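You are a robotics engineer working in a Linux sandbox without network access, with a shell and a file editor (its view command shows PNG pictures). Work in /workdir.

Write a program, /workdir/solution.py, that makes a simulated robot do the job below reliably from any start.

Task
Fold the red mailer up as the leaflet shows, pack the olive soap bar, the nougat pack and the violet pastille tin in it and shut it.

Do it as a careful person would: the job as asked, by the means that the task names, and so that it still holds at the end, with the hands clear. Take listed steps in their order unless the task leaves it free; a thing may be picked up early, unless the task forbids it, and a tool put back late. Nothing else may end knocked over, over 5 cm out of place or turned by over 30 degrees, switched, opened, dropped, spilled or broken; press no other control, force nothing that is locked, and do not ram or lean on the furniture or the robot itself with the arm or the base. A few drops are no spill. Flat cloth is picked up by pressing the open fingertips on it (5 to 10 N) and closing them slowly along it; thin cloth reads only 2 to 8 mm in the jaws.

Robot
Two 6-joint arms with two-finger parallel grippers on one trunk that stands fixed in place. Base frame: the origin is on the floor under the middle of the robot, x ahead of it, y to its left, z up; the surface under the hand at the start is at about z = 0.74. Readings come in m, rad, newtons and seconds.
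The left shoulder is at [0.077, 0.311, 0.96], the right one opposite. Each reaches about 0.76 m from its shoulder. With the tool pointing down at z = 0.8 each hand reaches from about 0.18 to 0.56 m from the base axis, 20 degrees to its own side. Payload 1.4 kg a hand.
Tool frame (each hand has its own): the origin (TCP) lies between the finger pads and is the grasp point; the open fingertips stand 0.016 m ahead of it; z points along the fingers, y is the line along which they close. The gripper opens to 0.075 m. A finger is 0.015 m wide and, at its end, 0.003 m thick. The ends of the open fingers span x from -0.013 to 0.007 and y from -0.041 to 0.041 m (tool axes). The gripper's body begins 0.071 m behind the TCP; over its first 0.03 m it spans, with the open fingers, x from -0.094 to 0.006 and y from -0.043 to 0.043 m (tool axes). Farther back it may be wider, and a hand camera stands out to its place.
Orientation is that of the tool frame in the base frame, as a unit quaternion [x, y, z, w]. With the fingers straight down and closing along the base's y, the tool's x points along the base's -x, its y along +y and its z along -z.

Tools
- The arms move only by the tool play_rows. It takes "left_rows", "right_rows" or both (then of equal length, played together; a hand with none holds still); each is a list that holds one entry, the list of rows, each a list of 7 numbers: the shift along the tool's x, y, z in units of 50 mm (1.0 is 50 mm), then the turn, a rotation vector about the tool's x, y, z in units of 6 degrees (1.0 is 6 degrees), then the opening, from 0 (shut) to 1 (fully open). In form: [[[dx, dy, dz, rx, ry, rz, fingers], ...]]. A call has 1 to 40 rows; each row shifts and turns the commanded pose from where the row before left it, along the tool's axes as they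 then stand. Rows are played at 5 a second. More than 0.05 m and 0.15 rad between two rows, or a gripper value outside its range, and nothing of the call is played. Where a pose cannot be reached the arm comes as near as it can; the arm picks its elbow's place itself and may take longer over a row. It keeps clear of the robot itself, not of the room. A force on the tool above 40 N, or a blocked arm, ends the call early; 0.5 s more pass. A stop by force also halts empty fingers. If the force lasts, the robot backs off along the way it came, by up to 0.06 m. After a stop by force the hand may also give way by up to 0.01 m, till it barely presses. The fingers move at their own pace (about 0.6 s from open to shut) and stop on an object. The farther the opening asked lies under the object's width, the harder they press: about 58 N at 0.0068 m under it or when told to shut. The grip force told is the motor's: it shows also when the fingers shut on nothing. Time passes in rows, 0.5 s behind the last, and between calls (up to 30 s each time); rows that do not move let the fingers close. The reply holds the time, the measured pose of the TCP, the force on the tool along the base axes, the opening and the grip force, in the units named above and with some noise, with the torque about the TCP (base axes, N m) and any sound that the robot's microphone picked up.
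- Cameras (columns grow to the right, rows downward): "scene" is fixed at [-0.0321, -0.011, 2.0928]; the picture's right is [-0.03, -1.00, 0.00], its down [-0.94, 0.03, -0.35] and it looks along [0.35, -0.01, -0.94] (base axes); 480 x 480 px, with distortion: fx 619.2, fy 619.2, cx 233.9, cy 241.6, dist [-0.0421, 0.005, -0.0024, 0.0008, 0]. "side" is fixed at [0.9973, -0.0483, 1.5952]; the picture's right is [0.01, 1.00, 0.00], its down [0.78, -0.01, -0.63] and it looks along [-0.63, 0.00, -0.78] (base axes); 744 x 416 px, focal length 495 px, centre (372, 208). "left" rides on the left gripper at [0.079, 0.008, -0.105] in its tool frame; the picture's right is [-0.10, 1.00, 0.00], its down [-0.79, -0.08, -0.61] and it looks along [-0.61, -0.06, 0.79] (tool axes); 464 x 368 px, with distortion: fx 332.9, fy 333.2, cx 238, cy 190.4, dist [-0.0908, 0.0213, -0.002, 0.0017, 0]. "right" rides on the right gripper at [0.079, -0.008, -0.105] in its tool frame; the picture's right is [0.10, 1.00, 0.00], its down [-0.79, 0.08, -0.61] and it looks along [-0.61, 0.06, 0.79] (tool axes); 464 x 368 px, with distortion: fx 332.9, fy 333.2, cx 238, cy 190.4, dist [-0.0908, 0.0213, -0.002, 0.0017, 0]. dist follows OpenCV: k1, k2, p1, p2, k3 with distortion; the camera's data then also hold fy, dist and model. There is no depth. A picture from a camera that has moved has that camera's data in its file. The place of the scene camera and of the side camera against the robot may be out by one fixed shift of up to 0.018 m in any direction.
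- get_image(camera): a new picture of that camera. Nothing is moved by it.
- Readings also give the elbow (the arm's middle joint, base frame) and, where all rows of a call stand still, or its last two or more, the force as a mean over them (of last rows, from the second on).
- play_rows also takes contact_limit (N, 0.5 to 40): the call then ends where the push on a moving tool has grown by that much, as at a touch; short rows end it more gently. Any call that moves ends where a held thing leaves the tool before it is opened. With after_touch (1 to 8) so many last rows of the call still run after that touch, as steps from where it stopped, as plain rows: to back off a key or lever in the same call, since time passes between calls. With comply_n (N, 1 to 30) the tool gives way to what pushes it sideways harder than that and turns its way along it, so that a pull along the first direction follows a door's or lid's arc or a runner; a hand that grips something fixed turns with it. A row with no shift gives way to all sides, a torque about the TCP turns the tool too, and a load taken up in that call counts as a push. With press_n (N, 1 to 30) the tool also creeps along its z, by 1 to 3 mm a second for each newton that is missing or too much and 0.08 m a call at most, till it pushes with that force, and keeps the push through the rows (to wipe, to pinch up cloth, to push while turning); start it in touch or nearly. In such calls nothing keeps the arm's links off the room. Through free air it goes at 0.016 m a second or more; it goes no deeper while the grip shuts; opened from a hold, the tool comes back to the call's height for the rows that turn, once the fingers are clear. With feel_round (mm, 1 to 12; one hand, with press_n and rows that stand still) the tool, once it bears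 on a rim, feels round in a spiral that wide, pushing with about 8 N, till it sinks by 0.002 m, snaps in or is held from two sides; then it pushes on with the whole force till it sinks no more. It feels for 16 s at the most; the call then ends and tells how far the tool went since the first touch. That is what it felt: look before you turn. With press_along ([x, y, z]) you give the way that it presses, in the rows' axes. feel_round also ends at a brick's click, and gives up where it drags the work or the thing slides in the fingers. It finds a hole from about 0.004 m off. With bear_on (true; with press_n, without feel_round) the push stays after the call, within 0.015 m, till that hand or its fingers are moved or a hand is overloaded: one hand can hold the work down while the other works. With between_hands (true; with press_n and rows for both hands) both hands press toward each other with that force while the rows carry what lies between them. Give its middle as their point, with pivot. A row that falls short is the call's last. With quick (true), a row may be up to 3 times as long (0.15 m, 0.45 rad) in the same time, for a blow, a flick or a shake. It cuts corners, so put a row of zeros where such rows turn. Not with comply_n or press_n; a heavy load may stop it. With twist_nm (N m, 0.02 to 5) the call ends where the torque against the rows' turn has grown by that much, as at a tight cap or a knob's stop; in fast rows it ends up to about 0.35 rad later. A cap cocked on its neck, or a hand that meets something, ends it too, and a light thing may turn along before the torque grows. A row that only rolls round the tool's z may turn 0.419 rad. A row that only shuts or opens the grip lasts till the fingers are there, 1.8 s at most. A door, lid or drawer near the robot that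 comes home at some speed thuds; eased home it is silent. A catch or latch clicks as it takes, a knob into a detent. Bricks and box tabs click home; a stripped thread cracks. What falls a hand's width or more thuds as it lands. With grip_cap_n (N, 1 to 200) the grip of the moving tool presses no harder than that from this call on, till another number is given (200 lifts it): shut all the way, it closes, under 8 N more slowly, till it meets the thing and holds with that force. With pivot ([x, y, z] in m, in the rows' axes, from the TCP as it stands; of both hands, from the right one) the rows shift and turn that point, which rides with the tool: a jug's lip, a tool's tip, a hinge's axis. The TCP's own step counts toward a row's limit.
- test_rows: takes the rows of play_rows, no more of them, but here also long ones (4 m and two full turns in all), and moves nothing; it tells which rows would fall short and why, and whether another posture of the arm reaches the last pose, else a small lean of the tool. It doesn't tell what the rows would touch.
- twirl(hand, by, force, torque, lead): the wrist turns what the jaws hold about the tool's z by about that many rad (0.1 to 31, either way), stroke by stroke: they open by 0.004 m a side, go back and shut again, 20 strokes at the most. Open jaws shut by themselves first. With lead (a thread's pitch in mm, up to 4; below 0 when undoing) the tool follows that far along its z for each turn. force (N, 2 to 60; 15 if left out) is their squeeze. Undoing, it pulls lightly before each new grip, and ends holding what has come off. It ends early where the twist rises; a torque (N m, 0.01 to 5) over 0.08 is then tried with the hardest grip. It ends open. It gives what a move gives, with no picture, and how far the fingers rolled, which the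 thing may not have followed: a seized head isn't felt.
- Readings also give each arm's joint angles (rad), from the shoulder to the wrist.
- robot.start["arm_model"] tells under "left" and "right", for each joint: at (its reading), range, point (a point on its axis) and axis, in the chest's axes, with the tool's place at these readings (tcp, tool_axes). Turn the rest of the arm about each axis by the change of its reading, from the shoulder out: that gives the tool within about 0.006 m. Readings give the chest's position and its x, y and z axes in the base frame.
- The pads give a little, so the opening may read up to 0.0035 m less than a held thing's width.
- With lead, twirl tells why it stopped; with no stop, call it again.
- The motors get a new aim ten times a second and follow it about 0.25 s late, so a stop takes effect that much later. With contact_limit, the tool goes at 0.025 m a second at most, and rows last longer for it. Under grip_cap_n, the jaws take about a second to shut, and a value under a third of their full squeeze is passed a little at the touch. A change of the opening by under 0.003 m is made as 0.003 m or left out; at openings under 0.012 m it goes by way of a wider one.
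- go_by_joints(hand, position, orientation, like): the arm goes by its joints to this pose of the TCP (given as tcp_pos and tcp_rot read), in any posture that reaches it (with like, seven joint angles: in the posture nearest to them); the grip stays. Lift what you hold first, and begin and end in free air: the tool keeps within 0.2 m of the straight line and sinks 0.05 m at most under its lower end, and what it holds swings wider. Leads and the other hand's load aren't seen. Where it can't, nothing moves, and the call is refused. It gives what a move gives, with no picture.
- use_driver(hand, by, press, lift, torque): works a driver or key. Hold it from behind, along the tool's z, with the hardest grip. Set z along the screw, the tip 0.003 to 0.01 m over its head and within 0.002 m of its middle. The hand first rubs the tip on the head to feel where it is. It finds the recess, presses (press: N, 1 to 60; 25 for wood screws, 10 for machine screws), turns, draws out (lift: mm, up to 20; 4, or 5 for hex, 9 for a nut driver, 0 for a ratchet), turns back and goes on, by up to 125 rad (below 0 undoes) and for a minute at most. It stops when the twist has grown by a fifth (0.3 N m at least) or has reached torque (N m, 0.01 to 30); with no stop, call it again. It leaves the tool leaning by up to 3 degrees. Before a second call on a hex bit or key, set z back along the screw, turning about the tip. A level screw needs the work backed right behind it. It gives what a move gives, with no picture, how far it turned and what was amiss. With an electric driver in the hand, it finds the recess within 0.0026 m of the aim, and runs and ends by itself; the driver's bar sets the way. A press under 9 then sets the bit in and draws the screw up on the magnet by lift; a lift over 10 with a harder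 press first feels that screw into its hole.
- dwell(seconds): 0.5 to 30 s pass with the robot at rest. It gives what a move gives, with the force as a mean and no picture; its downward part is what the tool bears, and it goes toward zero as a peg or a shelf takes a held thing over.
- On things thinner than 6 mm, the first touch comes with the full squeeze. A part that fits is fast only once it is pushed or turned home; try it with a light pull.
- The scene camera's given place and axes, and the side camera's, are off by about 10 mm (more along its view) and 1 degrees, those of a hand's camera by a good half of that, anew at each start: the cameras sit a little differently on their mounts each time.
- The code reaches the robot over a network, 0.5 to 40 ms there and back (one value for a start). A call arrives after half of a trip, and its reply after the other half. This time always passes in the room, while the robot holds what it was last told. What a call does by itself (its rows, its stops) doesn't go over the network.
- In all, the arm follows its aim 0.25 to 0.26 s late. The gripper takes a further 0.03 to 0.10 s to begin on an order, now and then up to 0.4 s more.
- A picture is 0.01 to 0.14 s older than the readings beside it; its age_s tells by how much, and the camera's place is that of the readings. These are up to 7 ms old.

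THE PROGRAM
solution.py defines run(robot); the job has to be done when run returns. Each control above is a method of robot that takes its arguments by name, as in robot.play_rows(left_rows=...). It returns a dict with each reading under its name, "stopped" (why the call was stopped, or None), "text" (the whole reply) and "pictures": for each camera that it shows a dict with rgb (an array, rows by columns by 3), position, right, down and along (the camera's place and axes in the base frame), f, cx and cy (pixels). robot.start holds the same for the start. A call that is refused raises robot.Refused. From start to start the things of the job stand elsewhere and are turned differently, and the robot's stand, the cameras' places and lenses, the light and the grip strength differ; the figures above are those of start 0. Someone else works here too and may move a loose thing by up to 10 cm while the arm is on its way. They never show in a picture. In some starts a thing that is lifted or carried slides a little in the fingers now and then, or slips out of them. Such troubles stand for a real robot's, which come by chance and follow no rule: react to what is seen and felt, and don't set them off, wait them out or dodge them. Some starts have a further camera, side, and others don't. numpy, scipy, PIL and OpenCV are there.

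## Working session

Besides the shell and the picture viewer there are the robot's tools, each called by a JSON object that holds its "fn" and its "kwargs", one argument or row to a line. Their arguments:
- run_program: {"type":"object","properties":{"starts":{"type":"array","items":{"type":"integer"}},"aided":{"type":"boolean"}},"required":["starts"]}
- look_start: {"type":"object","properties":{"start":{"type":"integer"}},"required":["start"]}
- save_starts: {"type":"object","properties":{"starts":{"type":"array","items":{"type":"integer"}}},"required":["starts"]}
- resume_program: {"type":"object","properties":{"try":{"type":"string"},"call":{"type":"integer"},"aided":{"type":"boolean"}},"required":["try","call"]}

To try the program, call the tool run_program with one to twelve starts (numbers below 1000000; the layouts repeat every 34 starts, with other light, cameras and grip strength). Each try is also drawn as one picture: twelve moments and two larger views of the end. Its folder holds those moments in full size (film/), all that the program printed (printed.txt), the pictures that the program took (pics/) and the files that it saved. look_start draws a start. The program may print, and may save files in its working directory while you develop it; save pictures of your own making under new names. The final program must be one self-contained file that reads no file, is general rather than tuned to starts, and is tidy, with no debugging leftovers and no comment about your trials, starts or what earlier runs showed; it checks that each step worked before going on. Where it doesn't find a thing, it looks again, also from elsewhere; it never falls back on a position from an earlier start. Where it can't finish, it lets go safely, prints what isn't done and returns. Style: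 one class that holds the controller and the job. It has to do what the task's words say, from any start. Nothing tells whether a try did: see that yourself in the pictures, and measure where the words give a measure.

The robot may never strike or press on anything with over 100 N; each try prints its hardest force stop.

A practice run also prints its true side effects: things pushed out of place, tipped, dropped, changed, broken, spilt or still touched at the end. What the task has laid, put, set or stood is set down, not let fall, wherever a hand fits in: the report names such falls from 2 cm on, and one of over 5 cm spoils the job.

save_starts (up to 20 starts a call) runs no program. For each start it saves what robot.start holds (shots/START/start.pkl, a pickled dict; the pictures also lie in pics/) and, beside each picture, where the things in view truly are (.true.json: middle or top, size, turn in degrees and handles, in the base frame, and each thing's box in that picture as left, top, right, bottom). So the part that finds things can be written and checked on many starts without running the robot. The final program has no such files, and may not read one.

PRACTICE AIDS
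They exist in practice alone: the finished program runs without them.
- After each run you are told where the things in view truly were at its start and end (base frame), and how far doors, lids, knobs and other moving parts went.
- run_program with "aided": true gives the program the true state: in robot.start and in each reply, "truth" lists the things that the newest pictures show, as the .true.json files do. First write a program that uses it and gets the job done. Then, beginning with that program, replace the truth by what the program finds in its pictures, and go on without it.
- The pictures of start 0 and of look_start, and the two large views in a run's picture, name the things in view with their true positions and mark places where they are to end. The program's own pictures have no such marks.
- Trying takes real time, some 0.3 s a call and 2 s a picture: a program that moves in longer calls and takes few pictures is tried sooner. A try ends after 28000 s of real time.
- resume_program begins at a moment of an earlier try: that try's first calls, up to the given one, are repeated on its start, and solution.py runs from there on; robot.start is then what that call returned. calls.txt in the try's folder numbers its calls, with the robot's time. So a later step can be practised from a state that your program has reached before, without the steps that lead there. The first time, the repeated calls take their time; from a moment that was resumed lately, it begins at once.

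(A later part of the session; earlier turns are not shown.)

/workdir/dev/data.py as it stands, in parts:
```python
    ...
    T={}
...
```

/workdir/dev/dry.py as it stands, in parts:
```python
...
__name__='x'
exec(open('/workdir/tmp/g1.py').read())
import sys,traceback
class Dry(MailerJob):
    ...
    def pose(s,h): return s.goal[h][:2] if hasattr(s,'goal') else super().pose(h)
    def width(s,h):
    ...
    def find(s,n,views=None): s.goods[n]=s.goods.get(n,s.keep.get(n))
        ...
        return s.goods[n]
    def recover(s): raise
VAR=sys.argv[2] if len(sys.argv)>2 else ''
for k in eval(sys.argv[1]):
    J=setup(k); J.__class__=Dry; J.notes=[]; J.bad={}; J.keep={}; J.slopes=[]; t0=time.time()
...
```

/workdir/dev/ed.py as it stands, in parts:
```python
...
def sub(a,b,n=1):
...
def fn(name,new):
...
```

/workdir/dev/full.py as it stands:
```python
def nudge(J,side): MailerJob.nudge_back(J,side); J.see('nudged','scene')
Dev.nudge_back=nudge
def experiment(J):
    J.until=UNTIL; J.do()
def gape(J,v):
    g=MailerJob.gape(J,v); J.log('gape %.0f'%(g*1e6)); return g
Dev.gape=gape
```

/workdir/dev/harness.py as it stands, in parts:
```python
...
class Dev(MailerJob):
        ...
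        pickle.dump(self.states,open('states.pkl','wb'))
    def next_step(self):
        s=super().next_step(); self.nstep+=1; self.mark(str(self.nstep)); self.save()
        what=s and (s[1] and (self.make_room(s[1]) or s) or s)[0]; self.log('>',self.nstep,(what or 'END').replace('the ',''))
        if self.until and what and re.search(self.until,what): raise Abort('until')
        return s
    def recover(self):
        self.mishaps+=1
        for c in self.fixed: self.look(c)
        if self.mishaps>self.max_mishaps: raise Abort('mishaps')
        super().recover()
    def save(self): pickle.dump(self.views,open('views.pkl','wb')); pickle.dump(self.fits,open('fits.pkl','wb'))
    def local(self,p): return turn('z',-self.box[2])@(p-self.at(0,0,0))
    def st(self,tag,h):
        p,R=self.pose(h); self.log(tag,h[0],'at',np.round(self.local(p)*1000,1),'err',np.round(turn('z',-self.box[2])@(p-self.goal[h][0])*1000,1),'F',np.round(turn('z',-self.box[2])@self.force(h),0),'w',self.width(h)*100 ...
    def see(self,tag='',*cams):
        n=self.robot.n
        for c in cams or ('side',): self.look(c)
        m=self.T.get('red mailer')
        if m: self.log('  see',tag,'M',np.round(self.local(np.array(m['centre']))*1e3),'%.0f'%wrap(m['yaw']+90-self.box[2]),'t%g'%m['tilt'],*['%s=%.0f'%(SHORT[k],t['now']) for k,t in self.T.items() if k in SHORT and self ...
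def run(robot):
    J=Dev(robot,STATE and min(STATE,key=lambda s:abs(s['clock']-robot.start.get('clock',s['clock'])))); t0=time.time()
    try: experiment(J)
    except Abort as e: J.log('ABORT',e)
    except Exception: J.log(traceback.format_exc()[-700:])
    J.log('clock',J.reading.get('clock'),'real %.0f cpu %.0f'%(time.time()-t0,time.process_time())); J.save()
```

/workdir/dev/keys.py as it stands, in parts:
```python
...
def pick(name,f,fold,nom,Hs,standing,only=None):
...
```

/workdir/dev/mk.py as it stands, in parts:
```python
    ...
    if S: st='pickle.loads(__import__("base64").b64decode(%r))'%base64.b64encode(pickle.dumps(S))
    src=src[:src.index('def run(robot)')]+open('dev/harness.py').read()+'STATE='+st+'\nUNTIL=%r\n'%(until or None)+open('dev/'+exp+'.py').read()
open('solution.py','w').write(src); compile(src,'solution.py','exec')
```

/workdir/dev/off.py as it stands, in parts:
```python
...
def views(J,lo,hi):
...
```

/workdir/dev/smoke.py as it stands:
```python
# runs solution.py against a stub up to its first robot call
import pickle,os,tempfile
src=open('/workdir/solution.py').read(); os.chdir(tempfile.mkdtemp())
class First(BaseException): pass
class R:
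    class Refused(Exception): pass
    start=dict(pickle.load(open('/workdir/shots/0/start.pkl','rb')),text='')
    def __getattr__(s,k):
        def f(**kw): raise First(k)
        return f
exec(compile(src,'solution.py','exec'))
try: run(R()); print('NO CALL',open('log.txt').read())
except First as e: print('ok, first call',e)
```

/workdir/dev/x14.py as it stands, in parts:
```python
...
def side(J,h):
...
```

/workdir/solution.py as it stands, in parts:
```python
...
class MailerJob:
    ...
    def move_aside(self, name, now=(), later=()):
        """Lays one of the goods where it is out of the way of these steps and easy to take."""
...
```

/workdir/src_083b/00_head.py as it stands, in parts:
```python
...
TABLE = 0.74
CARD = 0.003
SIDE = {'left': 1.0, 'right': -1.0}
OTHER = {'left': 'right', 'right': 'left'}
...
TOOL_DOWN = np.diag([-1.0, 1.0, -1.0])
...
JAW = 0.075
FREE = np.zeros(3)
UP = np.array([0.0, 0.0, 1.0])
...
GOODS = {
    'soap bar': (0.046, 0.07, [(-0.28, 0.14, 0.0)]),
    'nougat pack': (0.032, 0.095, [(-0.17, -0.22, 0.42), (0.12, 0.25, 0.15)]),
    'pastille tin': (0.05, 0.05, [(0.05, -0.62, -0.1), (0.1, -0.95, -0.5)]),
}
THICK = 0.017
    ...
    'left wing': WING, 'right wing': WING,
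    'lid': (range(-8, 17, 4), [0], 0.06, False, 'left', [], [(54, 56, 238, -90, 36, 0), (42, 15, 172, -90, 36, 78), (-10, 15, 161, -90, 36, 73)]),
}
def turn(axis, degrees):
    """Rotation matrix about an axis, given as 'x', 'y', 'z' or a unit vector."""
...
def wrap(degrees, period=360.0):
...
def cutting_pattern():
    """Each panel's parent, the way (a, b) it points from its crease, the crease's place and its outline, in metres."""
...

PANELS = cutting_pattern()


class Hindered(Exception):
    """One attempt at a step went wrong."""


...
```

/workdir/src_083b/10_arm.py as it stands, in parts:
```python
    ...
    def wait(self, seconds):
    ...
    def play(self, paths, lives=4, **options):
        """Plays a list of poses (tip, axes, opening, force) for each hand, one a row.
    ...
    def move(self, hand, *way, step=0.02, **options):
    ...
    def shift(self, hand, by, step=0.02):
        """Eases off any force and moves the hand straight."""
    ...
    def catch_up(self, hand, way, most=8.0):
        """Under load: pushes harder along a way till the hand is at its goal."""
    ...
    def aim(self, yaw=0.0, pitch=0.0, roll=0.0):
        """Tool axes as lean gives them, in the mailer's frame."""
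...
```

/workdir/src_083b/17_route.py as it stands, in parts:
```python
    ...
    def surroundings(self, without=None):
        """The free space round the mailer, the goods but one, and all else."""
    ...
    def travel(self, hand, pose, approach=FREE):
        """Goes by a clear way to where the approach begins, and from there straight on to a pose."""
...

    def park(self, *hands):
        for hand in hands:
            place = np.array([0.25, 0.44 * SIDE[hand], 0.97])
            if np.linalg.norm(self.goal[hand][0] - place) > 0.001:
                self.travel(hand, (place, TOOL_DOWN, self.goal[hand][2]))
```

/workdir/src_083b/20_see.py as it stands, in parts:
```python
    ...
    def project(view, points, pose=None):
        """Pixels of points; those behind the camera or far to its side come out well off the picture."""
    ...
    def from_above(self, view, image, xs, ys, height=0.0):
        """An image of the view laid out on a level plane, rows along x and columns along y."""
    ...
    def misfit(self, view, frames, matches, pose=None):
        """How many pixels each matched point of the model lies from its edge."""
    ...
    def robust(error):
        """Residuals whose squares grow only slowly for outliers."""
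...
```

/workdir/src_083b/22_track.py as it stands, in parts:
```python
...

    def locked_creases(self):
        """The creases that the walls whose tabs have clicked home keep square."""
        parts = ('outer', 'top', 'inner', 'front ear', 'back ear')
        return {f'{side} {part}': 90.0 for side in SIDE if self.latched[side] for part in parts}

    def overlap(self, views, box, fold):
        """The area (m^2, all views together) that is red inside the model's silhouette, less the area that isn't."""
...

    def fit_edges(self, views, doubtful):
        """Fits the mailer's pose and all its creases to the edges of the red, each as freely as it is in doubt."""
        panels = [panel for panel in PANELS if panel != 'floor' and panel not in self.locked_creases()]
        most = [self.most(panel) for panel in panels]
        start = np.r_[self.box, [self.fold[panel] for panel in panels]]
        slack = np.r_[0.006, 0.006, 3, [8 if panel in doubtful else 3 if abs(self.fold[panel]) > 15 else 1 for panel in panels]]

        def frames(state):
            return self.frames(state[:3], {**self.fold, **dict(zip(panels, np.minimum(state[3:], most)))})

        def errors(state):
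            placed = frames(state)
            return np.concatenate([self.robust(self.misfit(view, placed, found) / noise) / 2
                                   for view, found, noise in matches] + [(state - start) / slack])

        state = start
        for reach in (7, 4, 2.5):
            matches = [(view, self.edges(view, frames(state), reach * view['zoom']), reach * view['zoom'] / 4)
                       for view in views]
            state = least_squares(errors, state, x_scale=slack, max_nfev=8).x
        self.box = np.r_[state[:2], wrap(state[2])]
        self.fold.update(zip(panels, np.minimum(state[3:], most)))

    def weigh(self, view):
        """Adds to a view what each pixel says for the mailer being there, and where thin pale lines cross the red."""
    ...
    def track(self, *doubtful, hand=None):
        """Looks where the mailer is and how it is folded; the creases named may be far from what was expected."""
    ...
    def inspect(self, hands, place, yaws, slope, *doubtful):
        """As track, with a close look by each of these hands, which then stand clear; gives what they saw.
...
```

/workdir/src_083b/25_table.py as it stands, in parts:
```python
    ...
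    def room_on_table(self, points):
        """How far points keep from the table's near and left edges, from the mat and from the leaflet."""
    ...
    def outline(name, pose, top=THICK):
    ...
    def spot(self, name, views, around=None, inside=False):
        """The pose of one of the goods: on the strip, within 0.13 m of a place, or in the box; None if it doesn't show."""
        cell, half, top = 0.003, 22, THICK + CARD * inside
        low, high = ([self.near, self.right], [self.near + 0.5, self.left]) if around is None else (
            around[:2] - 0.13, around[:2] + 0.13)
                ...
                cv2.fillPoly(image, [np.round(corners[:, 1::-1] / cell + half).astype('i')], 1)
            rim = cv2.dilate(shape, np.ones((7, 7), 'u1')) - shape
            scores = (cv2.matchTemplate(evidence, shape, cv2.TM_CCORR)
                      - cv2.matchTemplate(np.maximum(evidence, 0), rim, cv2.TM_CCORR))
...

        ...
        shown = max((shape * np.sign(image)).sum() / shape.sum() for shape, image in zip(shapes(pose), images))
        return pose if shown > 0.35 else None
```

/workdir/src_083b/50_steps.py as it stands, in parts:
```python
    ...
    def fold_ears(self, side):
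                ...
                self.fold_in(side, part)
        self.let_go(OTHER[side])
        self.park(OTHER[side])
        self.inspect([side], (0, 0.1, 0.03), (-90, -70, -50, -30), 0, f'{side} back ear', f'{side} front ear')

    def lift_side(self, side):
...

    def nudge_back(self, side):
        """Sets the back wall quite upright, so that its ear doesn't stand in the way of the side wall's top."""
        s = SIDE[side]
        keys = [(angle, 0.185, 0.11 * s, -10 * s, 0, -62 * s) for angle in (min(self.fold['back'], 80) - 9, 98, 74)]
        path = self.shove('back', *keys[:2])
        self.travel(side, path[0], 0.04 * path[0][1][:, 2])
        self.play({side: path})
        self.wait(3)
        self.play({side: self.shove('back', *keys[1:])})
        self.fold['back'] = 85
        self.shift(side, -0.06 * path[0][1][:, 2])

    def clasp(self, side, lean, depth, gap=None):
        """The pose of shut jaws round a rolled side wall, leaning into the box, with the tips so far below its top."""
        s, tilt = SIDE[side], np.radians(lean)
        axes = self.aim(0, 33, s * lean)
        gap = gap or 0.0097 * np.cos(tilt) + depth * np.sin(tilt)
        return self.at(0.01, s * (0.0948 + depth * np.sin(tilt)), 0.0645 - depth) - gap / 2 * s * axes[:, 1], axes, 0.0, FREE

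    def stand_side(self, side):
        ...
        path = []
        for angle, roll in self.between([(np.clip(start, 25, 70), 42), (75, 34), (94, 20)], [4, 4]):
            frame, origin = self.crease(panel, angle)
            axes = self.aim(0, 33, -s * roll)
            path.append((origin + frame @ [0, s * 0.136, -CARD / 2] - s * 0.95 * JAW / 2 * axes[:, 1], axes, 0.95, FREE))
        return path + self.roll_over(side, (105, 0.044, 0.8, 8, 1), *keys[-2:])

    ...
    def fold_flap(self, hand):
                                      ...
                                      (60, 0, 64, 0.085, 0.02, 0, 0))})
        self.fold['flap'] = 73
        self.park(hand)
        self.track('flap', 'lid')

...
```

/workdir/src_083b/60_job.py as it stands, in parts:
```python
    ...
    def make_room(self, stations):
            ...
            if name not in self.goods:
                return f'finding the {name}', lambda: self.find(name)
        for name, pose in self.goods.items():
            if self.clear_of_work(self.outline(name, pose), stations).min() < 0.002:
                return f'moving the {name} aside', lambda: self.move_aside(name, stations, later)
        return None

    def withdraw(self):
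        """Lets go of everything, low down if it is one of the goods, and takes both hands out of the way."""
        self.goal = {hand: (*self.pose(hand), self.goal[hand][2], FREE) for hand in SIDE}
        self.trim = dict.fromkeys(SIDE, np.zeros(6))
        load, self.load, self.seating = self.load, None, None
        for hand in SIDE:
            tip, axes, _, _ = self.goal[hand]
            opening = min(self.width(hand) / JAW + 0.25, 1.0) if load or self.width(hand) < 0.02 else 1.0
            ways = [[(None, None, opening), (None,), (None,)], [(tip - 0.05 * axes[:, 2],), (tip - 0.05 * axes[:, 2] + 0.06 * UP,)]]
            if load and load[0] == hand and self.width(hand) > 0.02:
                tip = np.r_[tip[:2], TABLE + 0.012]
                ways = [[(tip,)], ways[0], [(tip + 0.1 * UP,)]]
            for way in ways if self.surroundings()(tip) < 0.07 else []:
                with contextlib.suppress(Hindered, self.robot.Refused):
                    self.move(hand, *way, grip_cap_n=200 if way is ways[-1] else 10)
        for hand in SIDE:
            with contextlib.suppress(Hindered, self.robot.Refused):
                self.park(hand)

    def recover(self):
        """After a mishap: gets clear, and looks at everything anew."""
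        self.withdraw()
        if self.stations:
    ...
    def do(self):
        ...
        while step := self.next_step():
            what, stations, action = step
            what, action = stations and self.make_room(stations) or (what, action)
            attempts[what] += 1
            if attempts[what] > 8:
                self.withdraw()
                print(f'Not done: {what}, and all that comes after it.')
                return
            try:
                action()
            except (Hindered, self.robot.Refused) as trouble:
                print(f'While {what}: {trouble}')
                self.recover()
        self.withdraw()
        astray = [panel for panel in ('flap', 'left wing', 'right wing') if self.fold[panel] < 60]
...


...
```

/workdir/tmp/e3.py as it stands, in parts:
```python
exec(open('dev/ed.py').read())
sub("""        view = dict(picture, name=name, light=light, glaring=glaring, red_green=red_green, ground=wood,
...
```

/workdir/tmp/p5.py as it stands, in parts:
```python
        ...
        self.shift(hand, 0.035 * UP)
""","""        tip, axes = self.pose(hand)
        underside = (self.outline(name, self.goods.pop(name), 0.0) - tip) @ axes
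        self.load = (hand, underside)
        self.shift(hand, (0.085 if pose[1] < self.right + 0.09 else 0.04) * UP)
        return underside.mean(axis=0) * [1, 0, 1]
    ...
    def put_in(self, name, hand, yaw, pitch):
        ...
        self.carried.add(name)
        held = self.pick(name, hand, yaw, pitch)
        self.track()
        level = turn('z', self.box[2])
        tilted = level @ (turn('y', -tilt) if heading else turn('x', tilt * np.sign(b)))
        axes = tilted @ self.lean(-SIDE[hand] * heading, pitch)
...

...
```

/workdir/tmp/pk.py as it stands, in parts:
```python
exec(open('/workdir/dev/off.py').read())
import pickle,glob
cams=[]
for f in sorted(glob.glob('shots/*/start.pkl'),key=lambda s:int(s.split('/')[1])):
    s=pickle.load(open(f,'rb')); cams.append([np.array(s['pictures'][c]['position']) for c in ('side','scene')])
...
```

View /workdir/tmp/m.png

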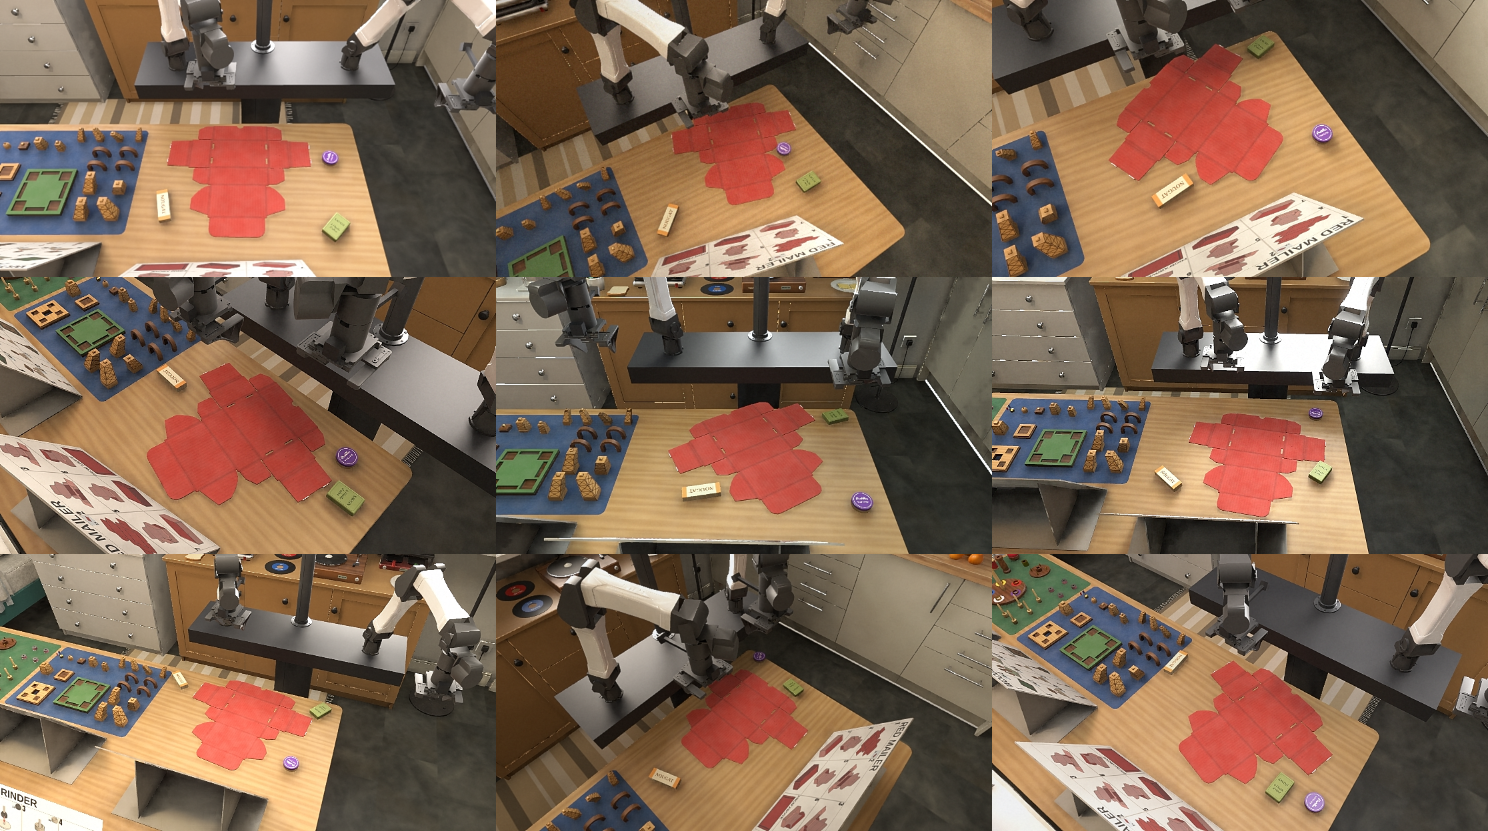

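```bash
cd /workdir && cat dev/ed.py && cat > tmp/e1.py <<'E'
exec(open('dev/ed.py').read())
fn('park','''    def park(self, *hands):
        """Takes hands out of the way, and far round where a fixed camera looks in from their side."""
        for hand in hands:
            s = SIDE[hand]
            swing = turn('z', 80 * s * any(s * self.mount[name][0][1] > 0.35 for name in self.fixed))
            place = [0.06, 0.3 * s, 0.97] + swing @ [0.19, 0.14 * s, 0]
            if np.linalg.norm(self.goal[hand][0] - place) > 0.001:
                self.travel(hand, (place, swing @ TOOL_DOWN, self.goal[hand][2]))
''')
fn('locked_creases','''    def locked_creases(self):
        """The creases that the walls whose tabs have clicked home keep square."""
        parts = ('outer', 'top', 'inner', 'front ear', 'back ear')
        locked = {f'{side} {part}': 90.0 for side in SIDE if self.latched[side] for part in parts}
        return locked and {**locked, 'front': 90.0, 'back': 89.0}
''')
fn('fit_edges','''    def fit_edges(self, views, doubtful):
        """Fits the mailer's pose and its creases to the edges of the red, each as freely as it is in doubt."""
        panels = [panel for panel in PANELS if panel != 'floor' and panel not in self.locked_creases()
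                  and (panel in doubtful or self.fold['back' if panel == 'lid' else panel] > 15)]
        most = [self.most(panel) for panel in panels]
        start = np.r_[self.box, [self.fold[panel] for panel in panels]]
        slack = np.r_[0.006, 0.006, 3, [8 if panel in doubtful else 3 for panel in panels]]

        def frames(state):
            return self.frames(state[:3], {**self.fold, **dict(zip(panels, state[3:]))})

        def errors(state):
            placed = frames(state)
            edges = [self.robust(self.misfit(view, placed, found) / noise) / 2 for view, found, noise in matches]
            return np.concatenate([*edges, (state - start) / slack, np.maximum(state[3:] - most, 0)])

        state = start
        for reach in (7, 4, 2.5):
            matches = [(view, self.edges(view, frames(state), reach * view['zoom']), reach * view['zoom'] / 4)
                       for view in views]
            state = least_squares(errors, state, x_scale=slack, max_nfev=8).x
        self.box = np.r_[state[:2], wrap(state[2])]
        self.fold.update(zip(panels, np.minimum(state[3:], most)))
''')
sub("""        self.let_go(OTHER[side])
        self.park(OTHER[side])
        self.inspect([side], (0, 0.1, 0.03), (-90, -70, -50, -30), 0, f'{side} back ear', f'{side} front ear')""",
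"""        self.let_go(OTHER[side])
        self.park(OTHER[side])
        self.fold['back'] = min(self.fold['back'], 76)
        self.inspect([side], (0, 0.1, 0.03), (-90, -70, -50, -30), 0, 'back', f'{side} back ear', f'{side} front ear')""")
fn('nudge_back','''    def nudge_back(self, side):
        """Sets the back wall quite upright, so that its ear doesn't stand in the way of the side wall's top."""
        s = SIDE[side]
        for _ in range(2):
            start = min(self.fold['back'], 74) - 10 + min(self.fold['lid'], 0) / 2
            keys = [(angle, 0.185, 0.11 * s, -10 * s, 0, -62 * s) for angle in (start, 98, 74)]
            path = self.shove('back', *keys[:2])
            self.travel(side, path[0], 0.04 * path[0][1][:, 2])
            self.play({side: path})
            self.catch_up(side, self.crease('back', 98)[0][:, 2], 3)
            self.wait(3)
            self.play({side: self.shove('back', *keys[1:])})
            self.fold['back'] = 83
            self.shift(side, -0.06 * path[0][1][:, 2])
            self.track('back')
            if self.fold['back'] > 78:
                break
''')
sub("""        for angle, roll in self.between([(np.clip(start, 25, 70), 42), (75, 34), (94, 20)], [4, 4]):
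            frame, origin = self.crease(panel, angle)
            axes = self.aim(0, 33, -s * roll)
            path.append((origin + frame @ [0, s * 0.136, -CARD / 2] - s * 0.95 * JAW / 2 * axes[:, 1], axes, 0.95, FREE))
        return path + self.roll_over(side, (105, 0.044, 0.8, 8, 1), *keys[-2:])""",
"""        for angle, roll, push in self.between([(np.clip(start, 25, 70), 54, 0), (75, 45, 1.5), (94, 25, 2)], [4, 4, 1]):
            frame, origin = self.crease(panel, angle)
            axes = self.aim(0, 33, -s * roll)
            path.append((origin + frame @ [0, s * 0.145, -CARD / 2] - s * 0.68 * JAW / 2 * axes[:, 1], axes, 0.68,
                         push * frame[:, 2]))
        return path + self.roll_over(side, (80, 0.035, 0.7, 16, 3), *keys[-3:])""")
sub("""            rim = cv2.dilate(shape, np.ones((7, 7), 'u1')) - shape
""","""            rim = (cv2.dilate(shape, np.ones((7, 7), 'u1')) - shape) * (1 if around is None or inside else 0.4)
""")
sub("""        self.fold['flap'] = 73
        self.park(hand)
        self.track('flap', 'lid')""","""        self.fold['flap'] = 73
        self.inspect([hand], (0.04, 0.05, 0.15), (-75, -60, -90, -45), 65, 'flap', 'lid')""")
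sub("""        held = self.pick(name, hand, yaw, pitch)
        self.track()
""","""        held = self.pick(name, hand, yaw, pitch)
        with contextlib.suppress(Hindered):
            self.track()
""")
E
python3 tmp/e1.py; grep -n "self.load" src/*.py; export OMP_NUM_THREADS=1; python3 - <<'E'
exec(open('/workdir/dev/show.py').read().split("if __name__")[0])
J=state('083_start45','17'); v=views(J,408,408)[0]; print(J.spot('pastille tin',[v],J.goods.get('pastille tin',np.array([.686,.173,0]))))
E
```

```text
import re,os
os.chdir('/workdir')
import glob
def sub(a,b,n=1):
    fs=[f for f in sorted(glob.glob('src/*.py')) if a in open(f).read()]; assert fs and (n==0 or sum(open(f).read().count(a) for f in fs)==1),('sub',len(fs),a)
    for f in fs: t=open(f).read(); open(f,'w').write(t.replace(a,b))
def fn(name,new):
    for f in sorted(glob.glob('src/*.py')):
        t=open(f).read(); m=re.search(r'^(    @staticmethod\n)?    def %s\(.*?(?=\n\n    (def |@static|# ---)|\n*\Z|\n\n\ndef run)'%name,t,re.S|re.M)
        if m: open(f,'w').write(t[:m.start()]+new.strip('\n')+t[m.end():] if new else t[:m.start()].rstrip('\n')+t[m.end():]); return
    assert 0,name
src/00_head.py:169:        self.load = None
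src/10_arm.py:138:            if not lives or reply['stopped'] and (self.load or 'left the tool' not in early):
src/17_route.py:53:        if self.load and self.load[0] == hand:
src/17_route.py:54:            shell = np.vstack([shell, self.load[1][::2]])
src/17_route.py:76:            high = np.maximum(self.forward(hand, ways)[0][..., 2] - TABLE - 0.11, 0) * bool(self.load)
src/45_goods.py:149:        self.load = (hand, underside)
src/45_goods.py:161:        self.load = None
src/60_job.py:65:        load, self.load, self.seating = self.load, None, None
None
```

```bash
cd /workdir && export OMP_NUM_THREADS=1; cat > tmp/g4.py <<'E'
exec(open('/workdir/dev/show.py').read().split("if __name__")[0])
J=state('083_start45','17'); v=views(J,408,408)[0]
p=np.array([.686,.173,.757]); c=J.project(v,p); print(c,v['place'],J.room_on_table(p))
L=J.likeness('pastille tin',v,False)
xs,ys=np.arange(.58,.8,.003),np.arange(.06,.28,.003)
ev=J.from_above(v,L,xs,ys,THICK)
im=cv2.resize(ev,(368,368),interpolation=0)
t=lambda a:cv2.cvtColor(((a+1)*127).astype('u1'),cv2.COLOR_GRAY2BGR)
cv2.imwrite('tmp/m.png',np.hstack([v['rgb'][...,::-1],t(L),t(im)]))
E
python3 tmp/g4.py; dev/lg 083 45 'packing past' | cut -c1-420 | tail -20
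```

```text
[246.14203298 127.79340182] [0.50900299 0.22435988 0.82748944] [0.406 0.127 0.561 0.088]
== 083_start45
#402 17 packing pastille tin | o past unseen l
#408 !! While packing the pastille tin: the pastille tin is no longer where it was | = B(405 -32 0) 
#416 18 packing pastille tin | o past unseen ss | o past unseen s | o past unseen s | o past unseen l | o past unseen l | o past unseen l | o past unseen r | o past unseen r | o past unseen r
#431 !! While packing the pastille tin: the pastille tin is nowhere to be seen | ~ UNREACH right [.5252 -.1987 .9419] -.02318 [.2087 .8936 .5962 1.559 1.317 -1.305] | ~ UNREACH right [.5186 -.1966 .9812] -.06981 [.2174 .8264 .5569 1.606 1.322 -1.299] | = B(405 -31 -0) 
#439 19 packing pastille tin | o past unseen l
#445 !! While packing the pastille tin: the pastille tin is no longer where it was | = B(405 -31 -0) 
#453 20 packing pastille tin | o past unseen ss | o past unseen s | o past unseen s | o past unseen l | o past unseen l | o past unseen l | o past unseen r | o past unseen r | o past unseen r
#468 !! While packing the pastille tin: the pastille tin is nowhere to be seen | ABORT mishaps | clock 943.7 real 1539 cpu 106
```

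View /workdir/tmp/m.png

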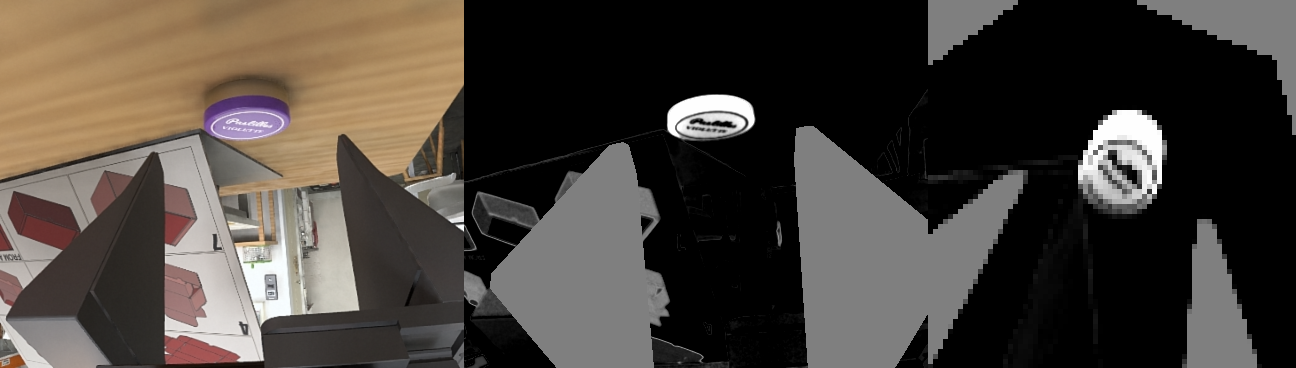

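```bash
cd /workdir && export OMP_NUM_THREADS=1; cat > tmp/g5.py <<'E'
exec(open('/workdir/dev/show.py').read().split("if __name__")[0])
import sys
def tr(f,e,a):
    if f.f_code.co_name=='spot':
        def t2(f,e,a):
            if e=='return': L=f.f_locals; print('best',L['best'],'pose',L.get('pose'),'shown',L.get('shown'))
            return t2
        return t2
J=state('083_start45','17'); v=views(J,408,408)[0]
print(J.goods, v['T']['pastille tin'] if 'T' in v else '')
V={v['n']:v for v in pickle.load(open(J.dir+'/views.pkl','rb'))}; print(V[408]['T']['pastille tin'])
sys.settrace(tr); J.spot('pastille tin',[v],np.array([.686,.173,0]))
E
python3 tmp/g5.py
```

```text
{'pastille tin': array([0.68691925, 0.17311853, 7.77066691])} {'name': 'violet pastille tin', 'centre': [0.685, 0.174, 0.749], 'size': [0.05, 0.05, 0.017], 'yaw': 47.0, 'tilt': 0, 'foot_top_z': [0.74, 0.757]}
{'name': 'violet pastille tin', 'centre': [0.685, 0.174, 0.749], 'size': [0.05, 0.05, 0.017], 'yaw': 47.0, 'tilt': 0, 'foot_top_z': [0.74, 0.757]}
best (110.71821594238281, array([ 0.673,  0.175, 20.   ])) pose [ 0.68432525  0.17376041 13.59217602] shown 0.19758944
```

```bash
cd /workdir && cat > tmp/e2.py <<'E'
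exec(open('dev/ed.py').read())
sub("""        return pose if shown > 0.35 else None""","""        return pose if shown > 0.35 * strict ** 2 else None""")
sub("""            rim = (cv2.dilate(shape, np.ones((7, 7), 'u1')) - shape) * (1 if around is None or inside else 0.4)
""","""            rim = strict * (cv2.dilate(shape, np.ones((7, 7), 'u1')) - shape)
""")
sub("""        cell, half, top = 0.003, 22, THICK + CARD * inside
""","""        cell, half, top, strict = 0.003, 22, THICK + CARD * inside, 1 if around is None or inside else 0.4
""")
sub("""        tip, axes = self.pose(hand)
        underside = (self.outline(name, self.goods.pop(name), 0.0) - tip) @ axes
        self.load = (hand, underside)
""","""        tip, axes = self.pose(hand)
        underside = (self.outline(name, self.goods.pop(name), 0.0) - tip) @ axes
        self.load = Load(name, hand, tip, axes, underside)
""")
sub("""        if self.load and self.load[0] == hand:
            shell = np.vstack([shell, self.load[1][::2]])""","""        if self.load and self.load.hand == hand:
            shell = np.vstack([shell, self.load.underside[::2]])""")
sub("""PANELS = cutting_pattern()
""","""PANELS = cutting_pattern()
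# One of the goods in the jaws: the hand, its pose when it took hold, and the outline of the underside in tool axes.
Load = collections.namedtuple('Load', 'name hand tip axes underside')
# A step of the job: what it is, how it is done, the creases that it may bend, and the stations that must be clear for it.
Step = collections.namedtuple('Step', 'what action creases stations', defaults=((), ()))
""")
fn('next_step','''    def next_step(self):
        """The first step that is not done, as far as is seen."""
        fold = self.fold
        if not self.stations:
            return Step('finding the blank', self.calibrate)
        if fold['front'] < 60:
            stations = ('blank', 'overbend', 'back')
            if not self.blank_is_placed():
                return Step('turning the blank', self.place_blank, (), stations)
            return Step('raising the front wall', self.raise_front, ('floor', 'front', 'back'), stations)
        if fold['back'] < 55:
            return Step('raising the back wall', self.raise_back, ('front', 'back', 'lid'), ('back',))
        for side in SIDE:
            ears = (f'{side} front ear', f'{side} back ear')
            if fold[f'{side} outer'] < 25 and min(map(fold.get, ears)) < 60:
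                return Step(f'folding the {side} ears', lambda: self.fold_ears(side), ('front', 'back', *ears), (f'{side} ears',))
        for side in ('right', 'left'):
            if not self.latched[side]:
                creases = ('front', 'back', f'{side} outer', f'{side} top', f'{side} inner')
                return Step(f'locking the {side} wall', lambda: self.roll_side(side), creases, (f'{side} wall',))
        for name in GOODS:
            if name not in self.packed:
                return Step(f'packing the {name}', lambda: self.pack(name), ('lid',))
        if fold['lid'] < 35:
            for side in SIDE:
                if side not in self.wings_in or fold[f'{side} wing'] < 65:
                    return Step(f'folding the {side} wing', lambda: self.fold_wing(side), ('lid', f'{side} wing'))
            if fold['flap'] < 58:
                return Step('folding the tuck flap', lambda: self.fold_flap('left'), ('lid', 'flap'))
        if not self.shut:
            return Step('shutting the lid', lambda: self.shut_lid('left'), ('lid', 'flap', 'left wing', 'right wing'))
        return None
''')
sub("""                return f'finding the {name}', lambda: self.find(name)""","""                return Step(f'finding the {name}', lambda: self.find(name))""")
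sub("""                return f'moving the {name} aside', lambda: self.move_aside(name, stations, later)""","""                return Step(f'moving the {name} aside', lambda: self.move_aside(name, stations, later))""")
fn('withdraw','''    def withdraw(self):
        """Puts back any of the goods that is in the jaws, lets go of everything and takes both hands out of the way."""
        self.goal = {hand: (*self.pose(hand), self.goal[hand][2], FREE) for hand in SIDE}
        self.trim, self.seating = dict.fromkeys(SIDE, np.zeros(6)), None
        if self.load and self.width(self.load.hand) > 0.02:
            with contextlib.suppress(Hindered, self.robot.Refused):
                self.set_down(*self.load[:4], -0.085 * UP)
        load, self.load = self.load, None
        for hand in SIDE:
            tip, axes, _, _ = self.goal[hand]
            back = tip - 0.05 * axes[:, 2]
            release = [(None, None, min(self.width(hand) / JAW + 0.3, 1.0)), (None,), (None,)]
            ways = [release, [(back,), (back + 0.06 * UP,)]] if self.surroundings()(tip) < 0.07 else []
            if load and load.hand == hand and self.width(hand) > 0.02:
                ways = [[(np.r_[tip[:2], TABLE + 0.012],)], release, [(np.r_[tip[:2], TABLE + 0.11],)]]
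            for way in ways:
                with contextlib.suppress(Hindered, self.robot.Refused):
                    self.move(hand, *way, grip_cap_n=200 if way is ways[-1] else 10)
        for hand in SIDE:
            with contextlib.suppress(Hindered, self.robot.Refused):
                self.park(hand)
''')
fn('recover','''    def recover(self, creases):
        """After a mishap: gets clear, and looks at the mailer anew; the goods will be looked for again."""
        self.withdraw()
        if self.stations:
            self.fold['floor'], self.goods = 0.0, {}
            with contextlib.suppress(Hindered):
                self.track(*creases)
''')
sub("""            what, stations, action = step
            what, action = stations and self.make_room(stations) or (what, action)
            attempts[what] += 1
            if attempts[what] > 8:
                self.withdraw()
                print(f'Not done: {what}, and all that comes after it.')
                return
            try:
                action()
            except (Hindered, self.robot.Refused) as trouble:
                print(f'While {what}: {trouble}')
                self.recover()
""","""            step = step.stations and self.make_room(step.stations) or step
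            attempts[step.what] += 1
            if attempts[step.what] > 8:
                self.withdraw()
                print(f'Not done: {step.what}, and all that comes after it.')
                return
            try:
                step.action()
            except (Hindered, self.robot.Refused) as trouble:
                print(f'While {step.what}: {trouble}')
                self.recover(step.creases)
""")
sub("[(54, 56, 238, -90, 36, 0), (42, 15, 172","[(54, 56, 238, -90, 36, 0), (78, 25, 240, -90, 36, -8), (42, 15, 172")
t=open('dev/harness.py').read()
t=t.replace("what=s and (s[1] and (self.make_room(s[1]) or s) or s)[0]","what=s and (s.stations and self.make_room(s.stations) or s).what").replace("def recover(self):","def recover(self,c_):").replace("super().recover()","super().recover(c_)")
open('dev/harness.py','w').write(t)
t=open('dev/dry.py').read().replace("def recover(s): raise","def recover(s,c): raise"); open('dev/dry.py','w').write(t)
E
python3 tmp/e2.py; export OMP_NUM_THREADS=1; python3 tmp/g5.py | tail -1; grep -n "recover\|def " dev/smoke.py dev/full.py | head -20; (python3 dev/dry.py 'range(0,34,4)' > tmp/d1.txt 2>&1 & python3 dev/dry.py 'range(2,34,4)' > tmp/d2.txt 2>&1; wait); cat tmp/d1.txt tmp/d2.txt | cut -c1-300
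```

```text
best (110.71821594238281, array([ 0.673,  0.175, 20.   ])) pose [ 0.68432525  0.17376041 13.59217602] shown 0.19758944
dev/smoke.py:8:    def __getattr__(s,k):
dev/smoke.py:9:        def f(**kw): raise First(k)
dev/full.py:1:def nudge(J,side): MailerJob.nudge_back(J,side); J.see('nudged','scene')
dev/full.py:3:def experiment(J):
dev/full.py:5:def gape(J,v):
080_start4 535 left lid+back 176 ref 106 [13, 21, 26, 33, 43]
080_start4 538 right lid+back 176 ref 127 [40, 46, 50, 57, 69]
076_start3 619 left lid+back 181 ref 101 [0, 0, 0, 0, 0]
076_start3 622 right lid+back 181 ref 130 [0, 0, 1, 3, 5]
076_start9 611 left lid+back 182 ref 129 [0, 0, 0, 0, 0]
076_start9 614 right lid+back 182 ref 123 [0, 0, 0, 0, 0]
076_start20 528 left lid+back 170 ref 114 [53, 65, 78, 94, 113]
076_start20 531 right lid+back 170 ref 128 [89, 107, 129, 158, 212]
076_start20 557 left lid+back 182 ref 118 [0, 0, 0, 0, 1]
076_start20 560 right lid+back 182 ref 137 [0, 0, 0, 0, 0]
Traceback (most recent call last):
  File "/workdir/dev/dry.py", line 45, in <module>
    J=setup(k); J.__class__=Dry; J.notes=[]; J.bad={}; J.keep={}; J.slopes=[]; t0=time.time()
      ^^^^^
NameError: name 'setup' is not defined
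080_start4 535 left lid+back 176 ref 106 [13, 21, 26, 33, 43]
080_start4 538 right lid+back 176 ref 127 [40, 46, 50, 57, 69]
076_start3 619 left lid+back 181 ref 101 [0, 0, 0, 0, 0]
076_start3 622 right lid+back 181 ref 130 [0, 0, 1, 3, 5]
076_start9 611 left lid+back 182 ref 129 [0, 0, 0, 0, 0]
076_start9 614 right lid+back 182 ref 123 [0, 0, 0, 0, 0]
076_start20 528 left lid+back 170 ref 114 [53, 65, 78, 94, 113]
076_start20 531 right lid+back 170 ref 128 [89, 107, 129, 158, 212]
076_start20 557 left lid+back 182 ref 118 [0, 0, 0, 0, 1]
076_start20 560 right lid+back 182 ref 137 [0, 0, 0, 0, 0]
Traceback (most recent call last):
  File "/workdir/dev/dry.py", line 45, in <module>
    J=setup(k); J.__class__=Dry; J.notes=[]; J.bad={}; J.keep={}; J.slopes=[]; t0=time.time()
      ^^^^^
NameError: name 'setup' is not defined
```

```bash
cd /workdir && cat dev/off.py dev/full.py dev/smoke.py; grep -l "def setup" -r tmp dev __pycache__ 2>/dev/null; ls shots/6 shots/6/pics; python3 -c "
import json,glob;print(open(glob.glob('/workdir/shots/6/pics/*scene.true.json')[0]).read()[:900])"
```

```text
# offline job in the state that a run saved: J=state('070_start18','26')
exec(open('/workdir/dev/data.py').read())
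def state(run,tag):
    d=sorted(glob.glob('runs/*'+run))[-1]; s=pickle.load(open(d+'/states.pkl','rb'))[tag]
    J=MailerJob(Stub(int(run.split('start')[1])%34)); J.__dict__.update(s['d']); J.dir=d; return J
def views(J,lo,hi):
    out=[]
    for v in pickle.load(open(J.dir+'/views.pkl','rb')):
        if lo<=v['n']<=hi:
            p=v['pic']; rj,w=J.read_joints,J.width; J.read_joints=lambda h:p['joints'][h]; J.width=lambda h:p['width'][h]
            out.append(dict(J.view(v['name'],p),n=v['n'],T=v['T'])); del J.read_joints,J.width
    return out
def nudge(J,side): MailerJob.nudge_back(J,side); J.see('nudged','scene')
Dev.nudge_back=nudge
def experiment(J):
    J.until=UNTIL; J.do()
def gape(J,v):
    g=MailerJob.gape(J,v); J.log('gape %.0f'%(g*1e6)); return g
Dev.gape=gape
# runs solution.py against a stub up to its first robot call
import pickle,os,tempfile
src=open('/workdir/solution.py').read(); os.chdir(tempfile.mkdtemp())
class First(BaseException): pass
class R:
    class Refused(Exception): pass
    start=dict(pickle.load(open('/workdir/shots/0/start.pkl','rb')),text='')
    def __getattr__(s,k):
        def f(**kw): raise First(k)
        return f
exec(compile(src,'solution.py','exec'))
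try: run(R()); print('NO CALL',open('log.txt').read())
except First as e: print('ok, first call',e)
shots/6:
pics
start.pkl

shots/6/pics:
000_left.json
000_left.png
000_left.true.json
000_right.json
000_right.png
000_right.true.json
000_scene.json
000_scene.png
000_scene.true.json
000_side.json
000_side.png
000_side.true.json
{"time_s": 0.0, "things": [{"name": "red mailer", "centre": [0.417, -0.08, 0.741], "size": [0.186, 0.108, 0.003], "yaw": -90.0, "tilt": 0, "foot_top_z": [0.74, 0.743], "box": [119, 209, 216, 304]}, {"name": "olive soap bar", "centre": [0.566, 0.16, 0.748], "size": [0.046, 0.07, 0.017], "yaw": -23.0, "tilt": 0, "foot_top_z": [0.74, 0.757], "box": [275, 203, 313, 234]}, {"name": "red mailer inside", "top": [0.421, -0.08, 0.743], "size": [0.142, 0.081], "yaw": -90.0}, {"name": "nougat pack", "centre": [0.536, -0.344, 0.748], "size": [0.032, 0.095, 0.017], "yaw": -64.0, "tilt": 0, "foot_top_z": [0.74, 0.757], "box": [90, 375, 145, 405]}, {"name": "violet pastille tin", "centre": [0.382, 0.238, 0.748], "size": [0.05, 0.05, 0.017], "yaw": -32.0, "tilt": 0, "foot_top_z": [0.74, 0.757], "box": [242, 134, 264, 157]}, {"name": "red mailer right front ear", "centre": [0.333, -0.194, 0.741], "handle
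```

```bash
cd /workdir && python3 - <<'E'
t=open('dev/dry.py').read()
t=t.replace("exec(open('/workdir/tmp/g1.py').read())","""exec(open('/workdir/dev/off.py').read())
import time
def setup(run):
    J=state(run,'2'); T=views(J,0,60)[-1]['T']; J.goods={n:np.array([*T[n]['centre'][:2],T[n]['yaw']+90]) for n in GOODS}; return J""").replace("for k in eval(sys.argv[1]):","for k in [a.split(':')[0]+'_start'+s for a in sys.argv[1].split() for s in a.split(':')[1].split(',')]:").replace("J.keep={}","J.keep=dict(J.goods)")
open('dev/dry.py','w').write(t)
E
export OMP_NUM_THREADS=1;  (python3 dev/dry.py '083:13,14,15,33,35,39 076:3,4' > tmp/d1.txt 2>&1 & python3 dev/dry.py '083:41,45,46,50,51,53 076:9,20' > tmp/d2.txt 2>&1; wait); cat tmp/d1.txt tmp/d2.txt | cut -c1-300
```

```text
083_start13 ERR gape < shut_lid < <lambda> KeyError('place')  [44, 44, 64, 59, 59] 33s
083_start14 ERR gape < shut_lid < <lambda> KeyError('place')  [44, 44, 64, 59, 59] 34s
083_start15 ERR gape < shut_lid < <lambda> KeyError('place')  [44, 44, 64, 59, 59] 29s
083_start33 ERR gape < shut_lid < <lambda> KeyError('place') drag.r-0.02/3 [44, 44, 64, 59, 59] 31s
083_start35 ERR gape < shut_lid < <lambda> KeyError('place')  [44, 44, 64, 59, 59] 28s
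083_start39 ERR gape < shut_lid < <lambda> KeyError('place') pick.r-0.09/3 [44, 44, 64, 59, 59] 27s
076_start3 ERR gape < shut_lid < <lambda> KeyError('place') set_down.r-0.17/3 drag.apart-0.004/0 [44, 44, 64, 59, 59] 31s
076_start4 ERR gape < shut_lid < <lambda> KeyError('place')  [44, 44, 64, 59, 59] 30s
083_start41 ERR gape < shut_lid < <lambda> KeyError('place')  [44, 44, 64, 59, 59] 30s
083_start45 ERR gape < shut_lid < <lambda> KeyError('place')  [44, 44, 64, 59, 59] 33s
083_start46 ERR gape < shut_lid < <lambda> KeyError('place')  [44, 44, 64, 59, 59] 31s
083_start50 ERR gape < shut_lid < <lambda> KeyError('place') roll_side.apart-0.004/0 [44, 44, 64, 59, 59] 28s
083_start51 ERR gape < shut_lid < <lambda> KeyError('place') pulln  [44, 44, 64, 59, 59] 29s
083_start53 ERR gape < shut_lid < <lambda> KeyError('place')  [44, 44, 64, 59, 59] 28s
076_start9 ERR gape < shut_lid < <lambda> KeyError('place')  [44, 44, 64, 59, 59] 31s
076_start20 ERR gape < shut_lid < <lambda> KeyError('place')  [44, 44, 64, 59, 59] 29s
```

```bash
cd /workdir && sed -i 's/    def recover(s,c): raise/    def recover(s,c): raise\n    def gape(s,v): return 0/' dev/dry.py && grep -h -B1 -A0 "!!\|STOP" runs/083_start{13,14,15,33,35,39,41,46,50}/log.txt | grep -v "^--" | cut -c1-200 | grep "!!\|STOP" | head -0; for s in 13 14 15 33 35 39 41 46 50; do echo "== $s"; grep "!!\|STOP" runs/083_start$s/log.txt | cut -c1-190 | head -9; done
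```

```text
== 13
#252 ~ STOP stopped in row 2 (right hand): the held thing left the tool; the commanded pose is now the measured one []
#335 ~ STOP stopped in row 2 (left hand): the held thing left the tool; the commanded pose is now the measured one []
#591 !! The mailer is folded, packed and shut.
== 14
#40 !! While moving the soap bar aside: the soap bar is no longer where it was
#323 ~ STOP stopped in row 2 (right hand): the held thing left the tool; the commanded pose is now the measured one []
#328 ~ STOP stopped in row 2 (right hand): the held thing left the tool; the commanded pose is now the measured one []
#329 ~ STOP stopped in row 1 (right hand): the held thing left the tool; the commanded pose is now the measured one []
#334 ~ STOP stopped in row 2 (right hand): the held thing left the tool; the commanded pose is now the measured one []
#339 ~ STOP stopped in row 3 (right hand): the held thing left the tool; the commanded pose is now the measured one []
#343 ~ STOP stopped in row 1 (right hand): the force on the tool passed its limit at 40 N (the readings are from after the []
#343 !! While locking the right wall: stopped in row 1 (right hand): the force on the tool passed its limit at 40 N (the readings are from after the stop); the commanded pose is 
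#381 ~ STOP stopped in row 2 (right hand): the held thing left the tool; the commanded pose is now the measured one []
== 15
#201 ~ STOP  [('right', "row 1: the arm can't take that pose from this posture; short by 0.0 m and 0.087 rad")]
#259 ~ STOP stopped in row 2 (left hand): the held thing left the tool; the commanded pose is now the measured one []
#263 ~ STOP  [('left', "row 1: the arm can't take that pose from this posture; short by 0.0 m and 0.175 rad")]
#277 !! While locking the left wall: the left hand does not get to its place
#304 ~ STOP stopped in row 2 (left hand): the force on the tool passed its limit at 62 N (the readings are from after the  []
#304 !! While packing the soap bar: stopped in row 2 (left hand): the force on the tool passed its limit at 62 N (the readings are from after the stop); the commanded pose is now
#526 !! The mailer is folded, packed and shut.
== 33
#99 !! While turning the blank: the right hand does not get to its place
#126 ~ STOP  [('right', 'row 5: the arm would meet the other arm; short by 0.012 m and 0.0 rad')]
#335 ~ STOP stopped in row 2 (left hand): the held thing left the tool; the commanded pose is now the measured one []
#564 !! The mailer is folded, packed and shut.
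== 35
#221 ~ STOP stopped in row 2 (right hand): the held thing left the tool; the commanded pose is now the measured one []
#269 ~ STOP stopped in row 2 (left hand): the held thing left the tool; the commanded pose is now the measured one []
#500 !! The mailer is folded, packed and shut.
== 39
#266 ~ STOP stopped in row 2 (left hand): the held thing left the tool; the commanded pose is now the measured one []
#499 !! The mailer is folded, packed and shut.
== 41
#164 !! While folding the left ears: the front wall is not in the jaws
#253 ~ STOP stopped in row 2 (right hand): the held thing left the tool; the commanded pose is now the measured one []
#299 ~ STOP stopped in row 2 (left hand): the held thing left the tool; the commanded pose is now the measured one []
#474 !! While folding the right wing: the mailer is no longer where it was
#523 !! While folding the tuck flap: the mailer is no longer where it was
#535 !! While folding the tuck flap: the mailer is no longer where it was
== 46
#40 !! While moving the pastille tin aside: the pastille tin is no longer where it was
#258 ~ STOP stopped in row 2 (right hand): the held thing left the tool; the commanded pose is now the measured one []
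#303 ~ STOP stopped in row 2 (left hand): the held thing left the tool; the commanded pose is now the measured one []
#533 !! The mailer is folded, packed and shut.
== 50
#239 !! While moving the nougat pack aside: the nougat pack is no longer where it was
#301 ~ STOP stopped in row 2 (left hand): the held thing left the tool; the commanded pose is now the measured one []
#377 ~ STOP stopped in row 6 (right hand): the held thing left the tool; the commanded pose is now the measured one []
#377 !! While packing the nougat pack: stopped in row 6 (right hand): the held thing left the tool; the commanded pose is now the measured one
#605 !! Not done: folding the tuck flap, and all that comes after it.
```

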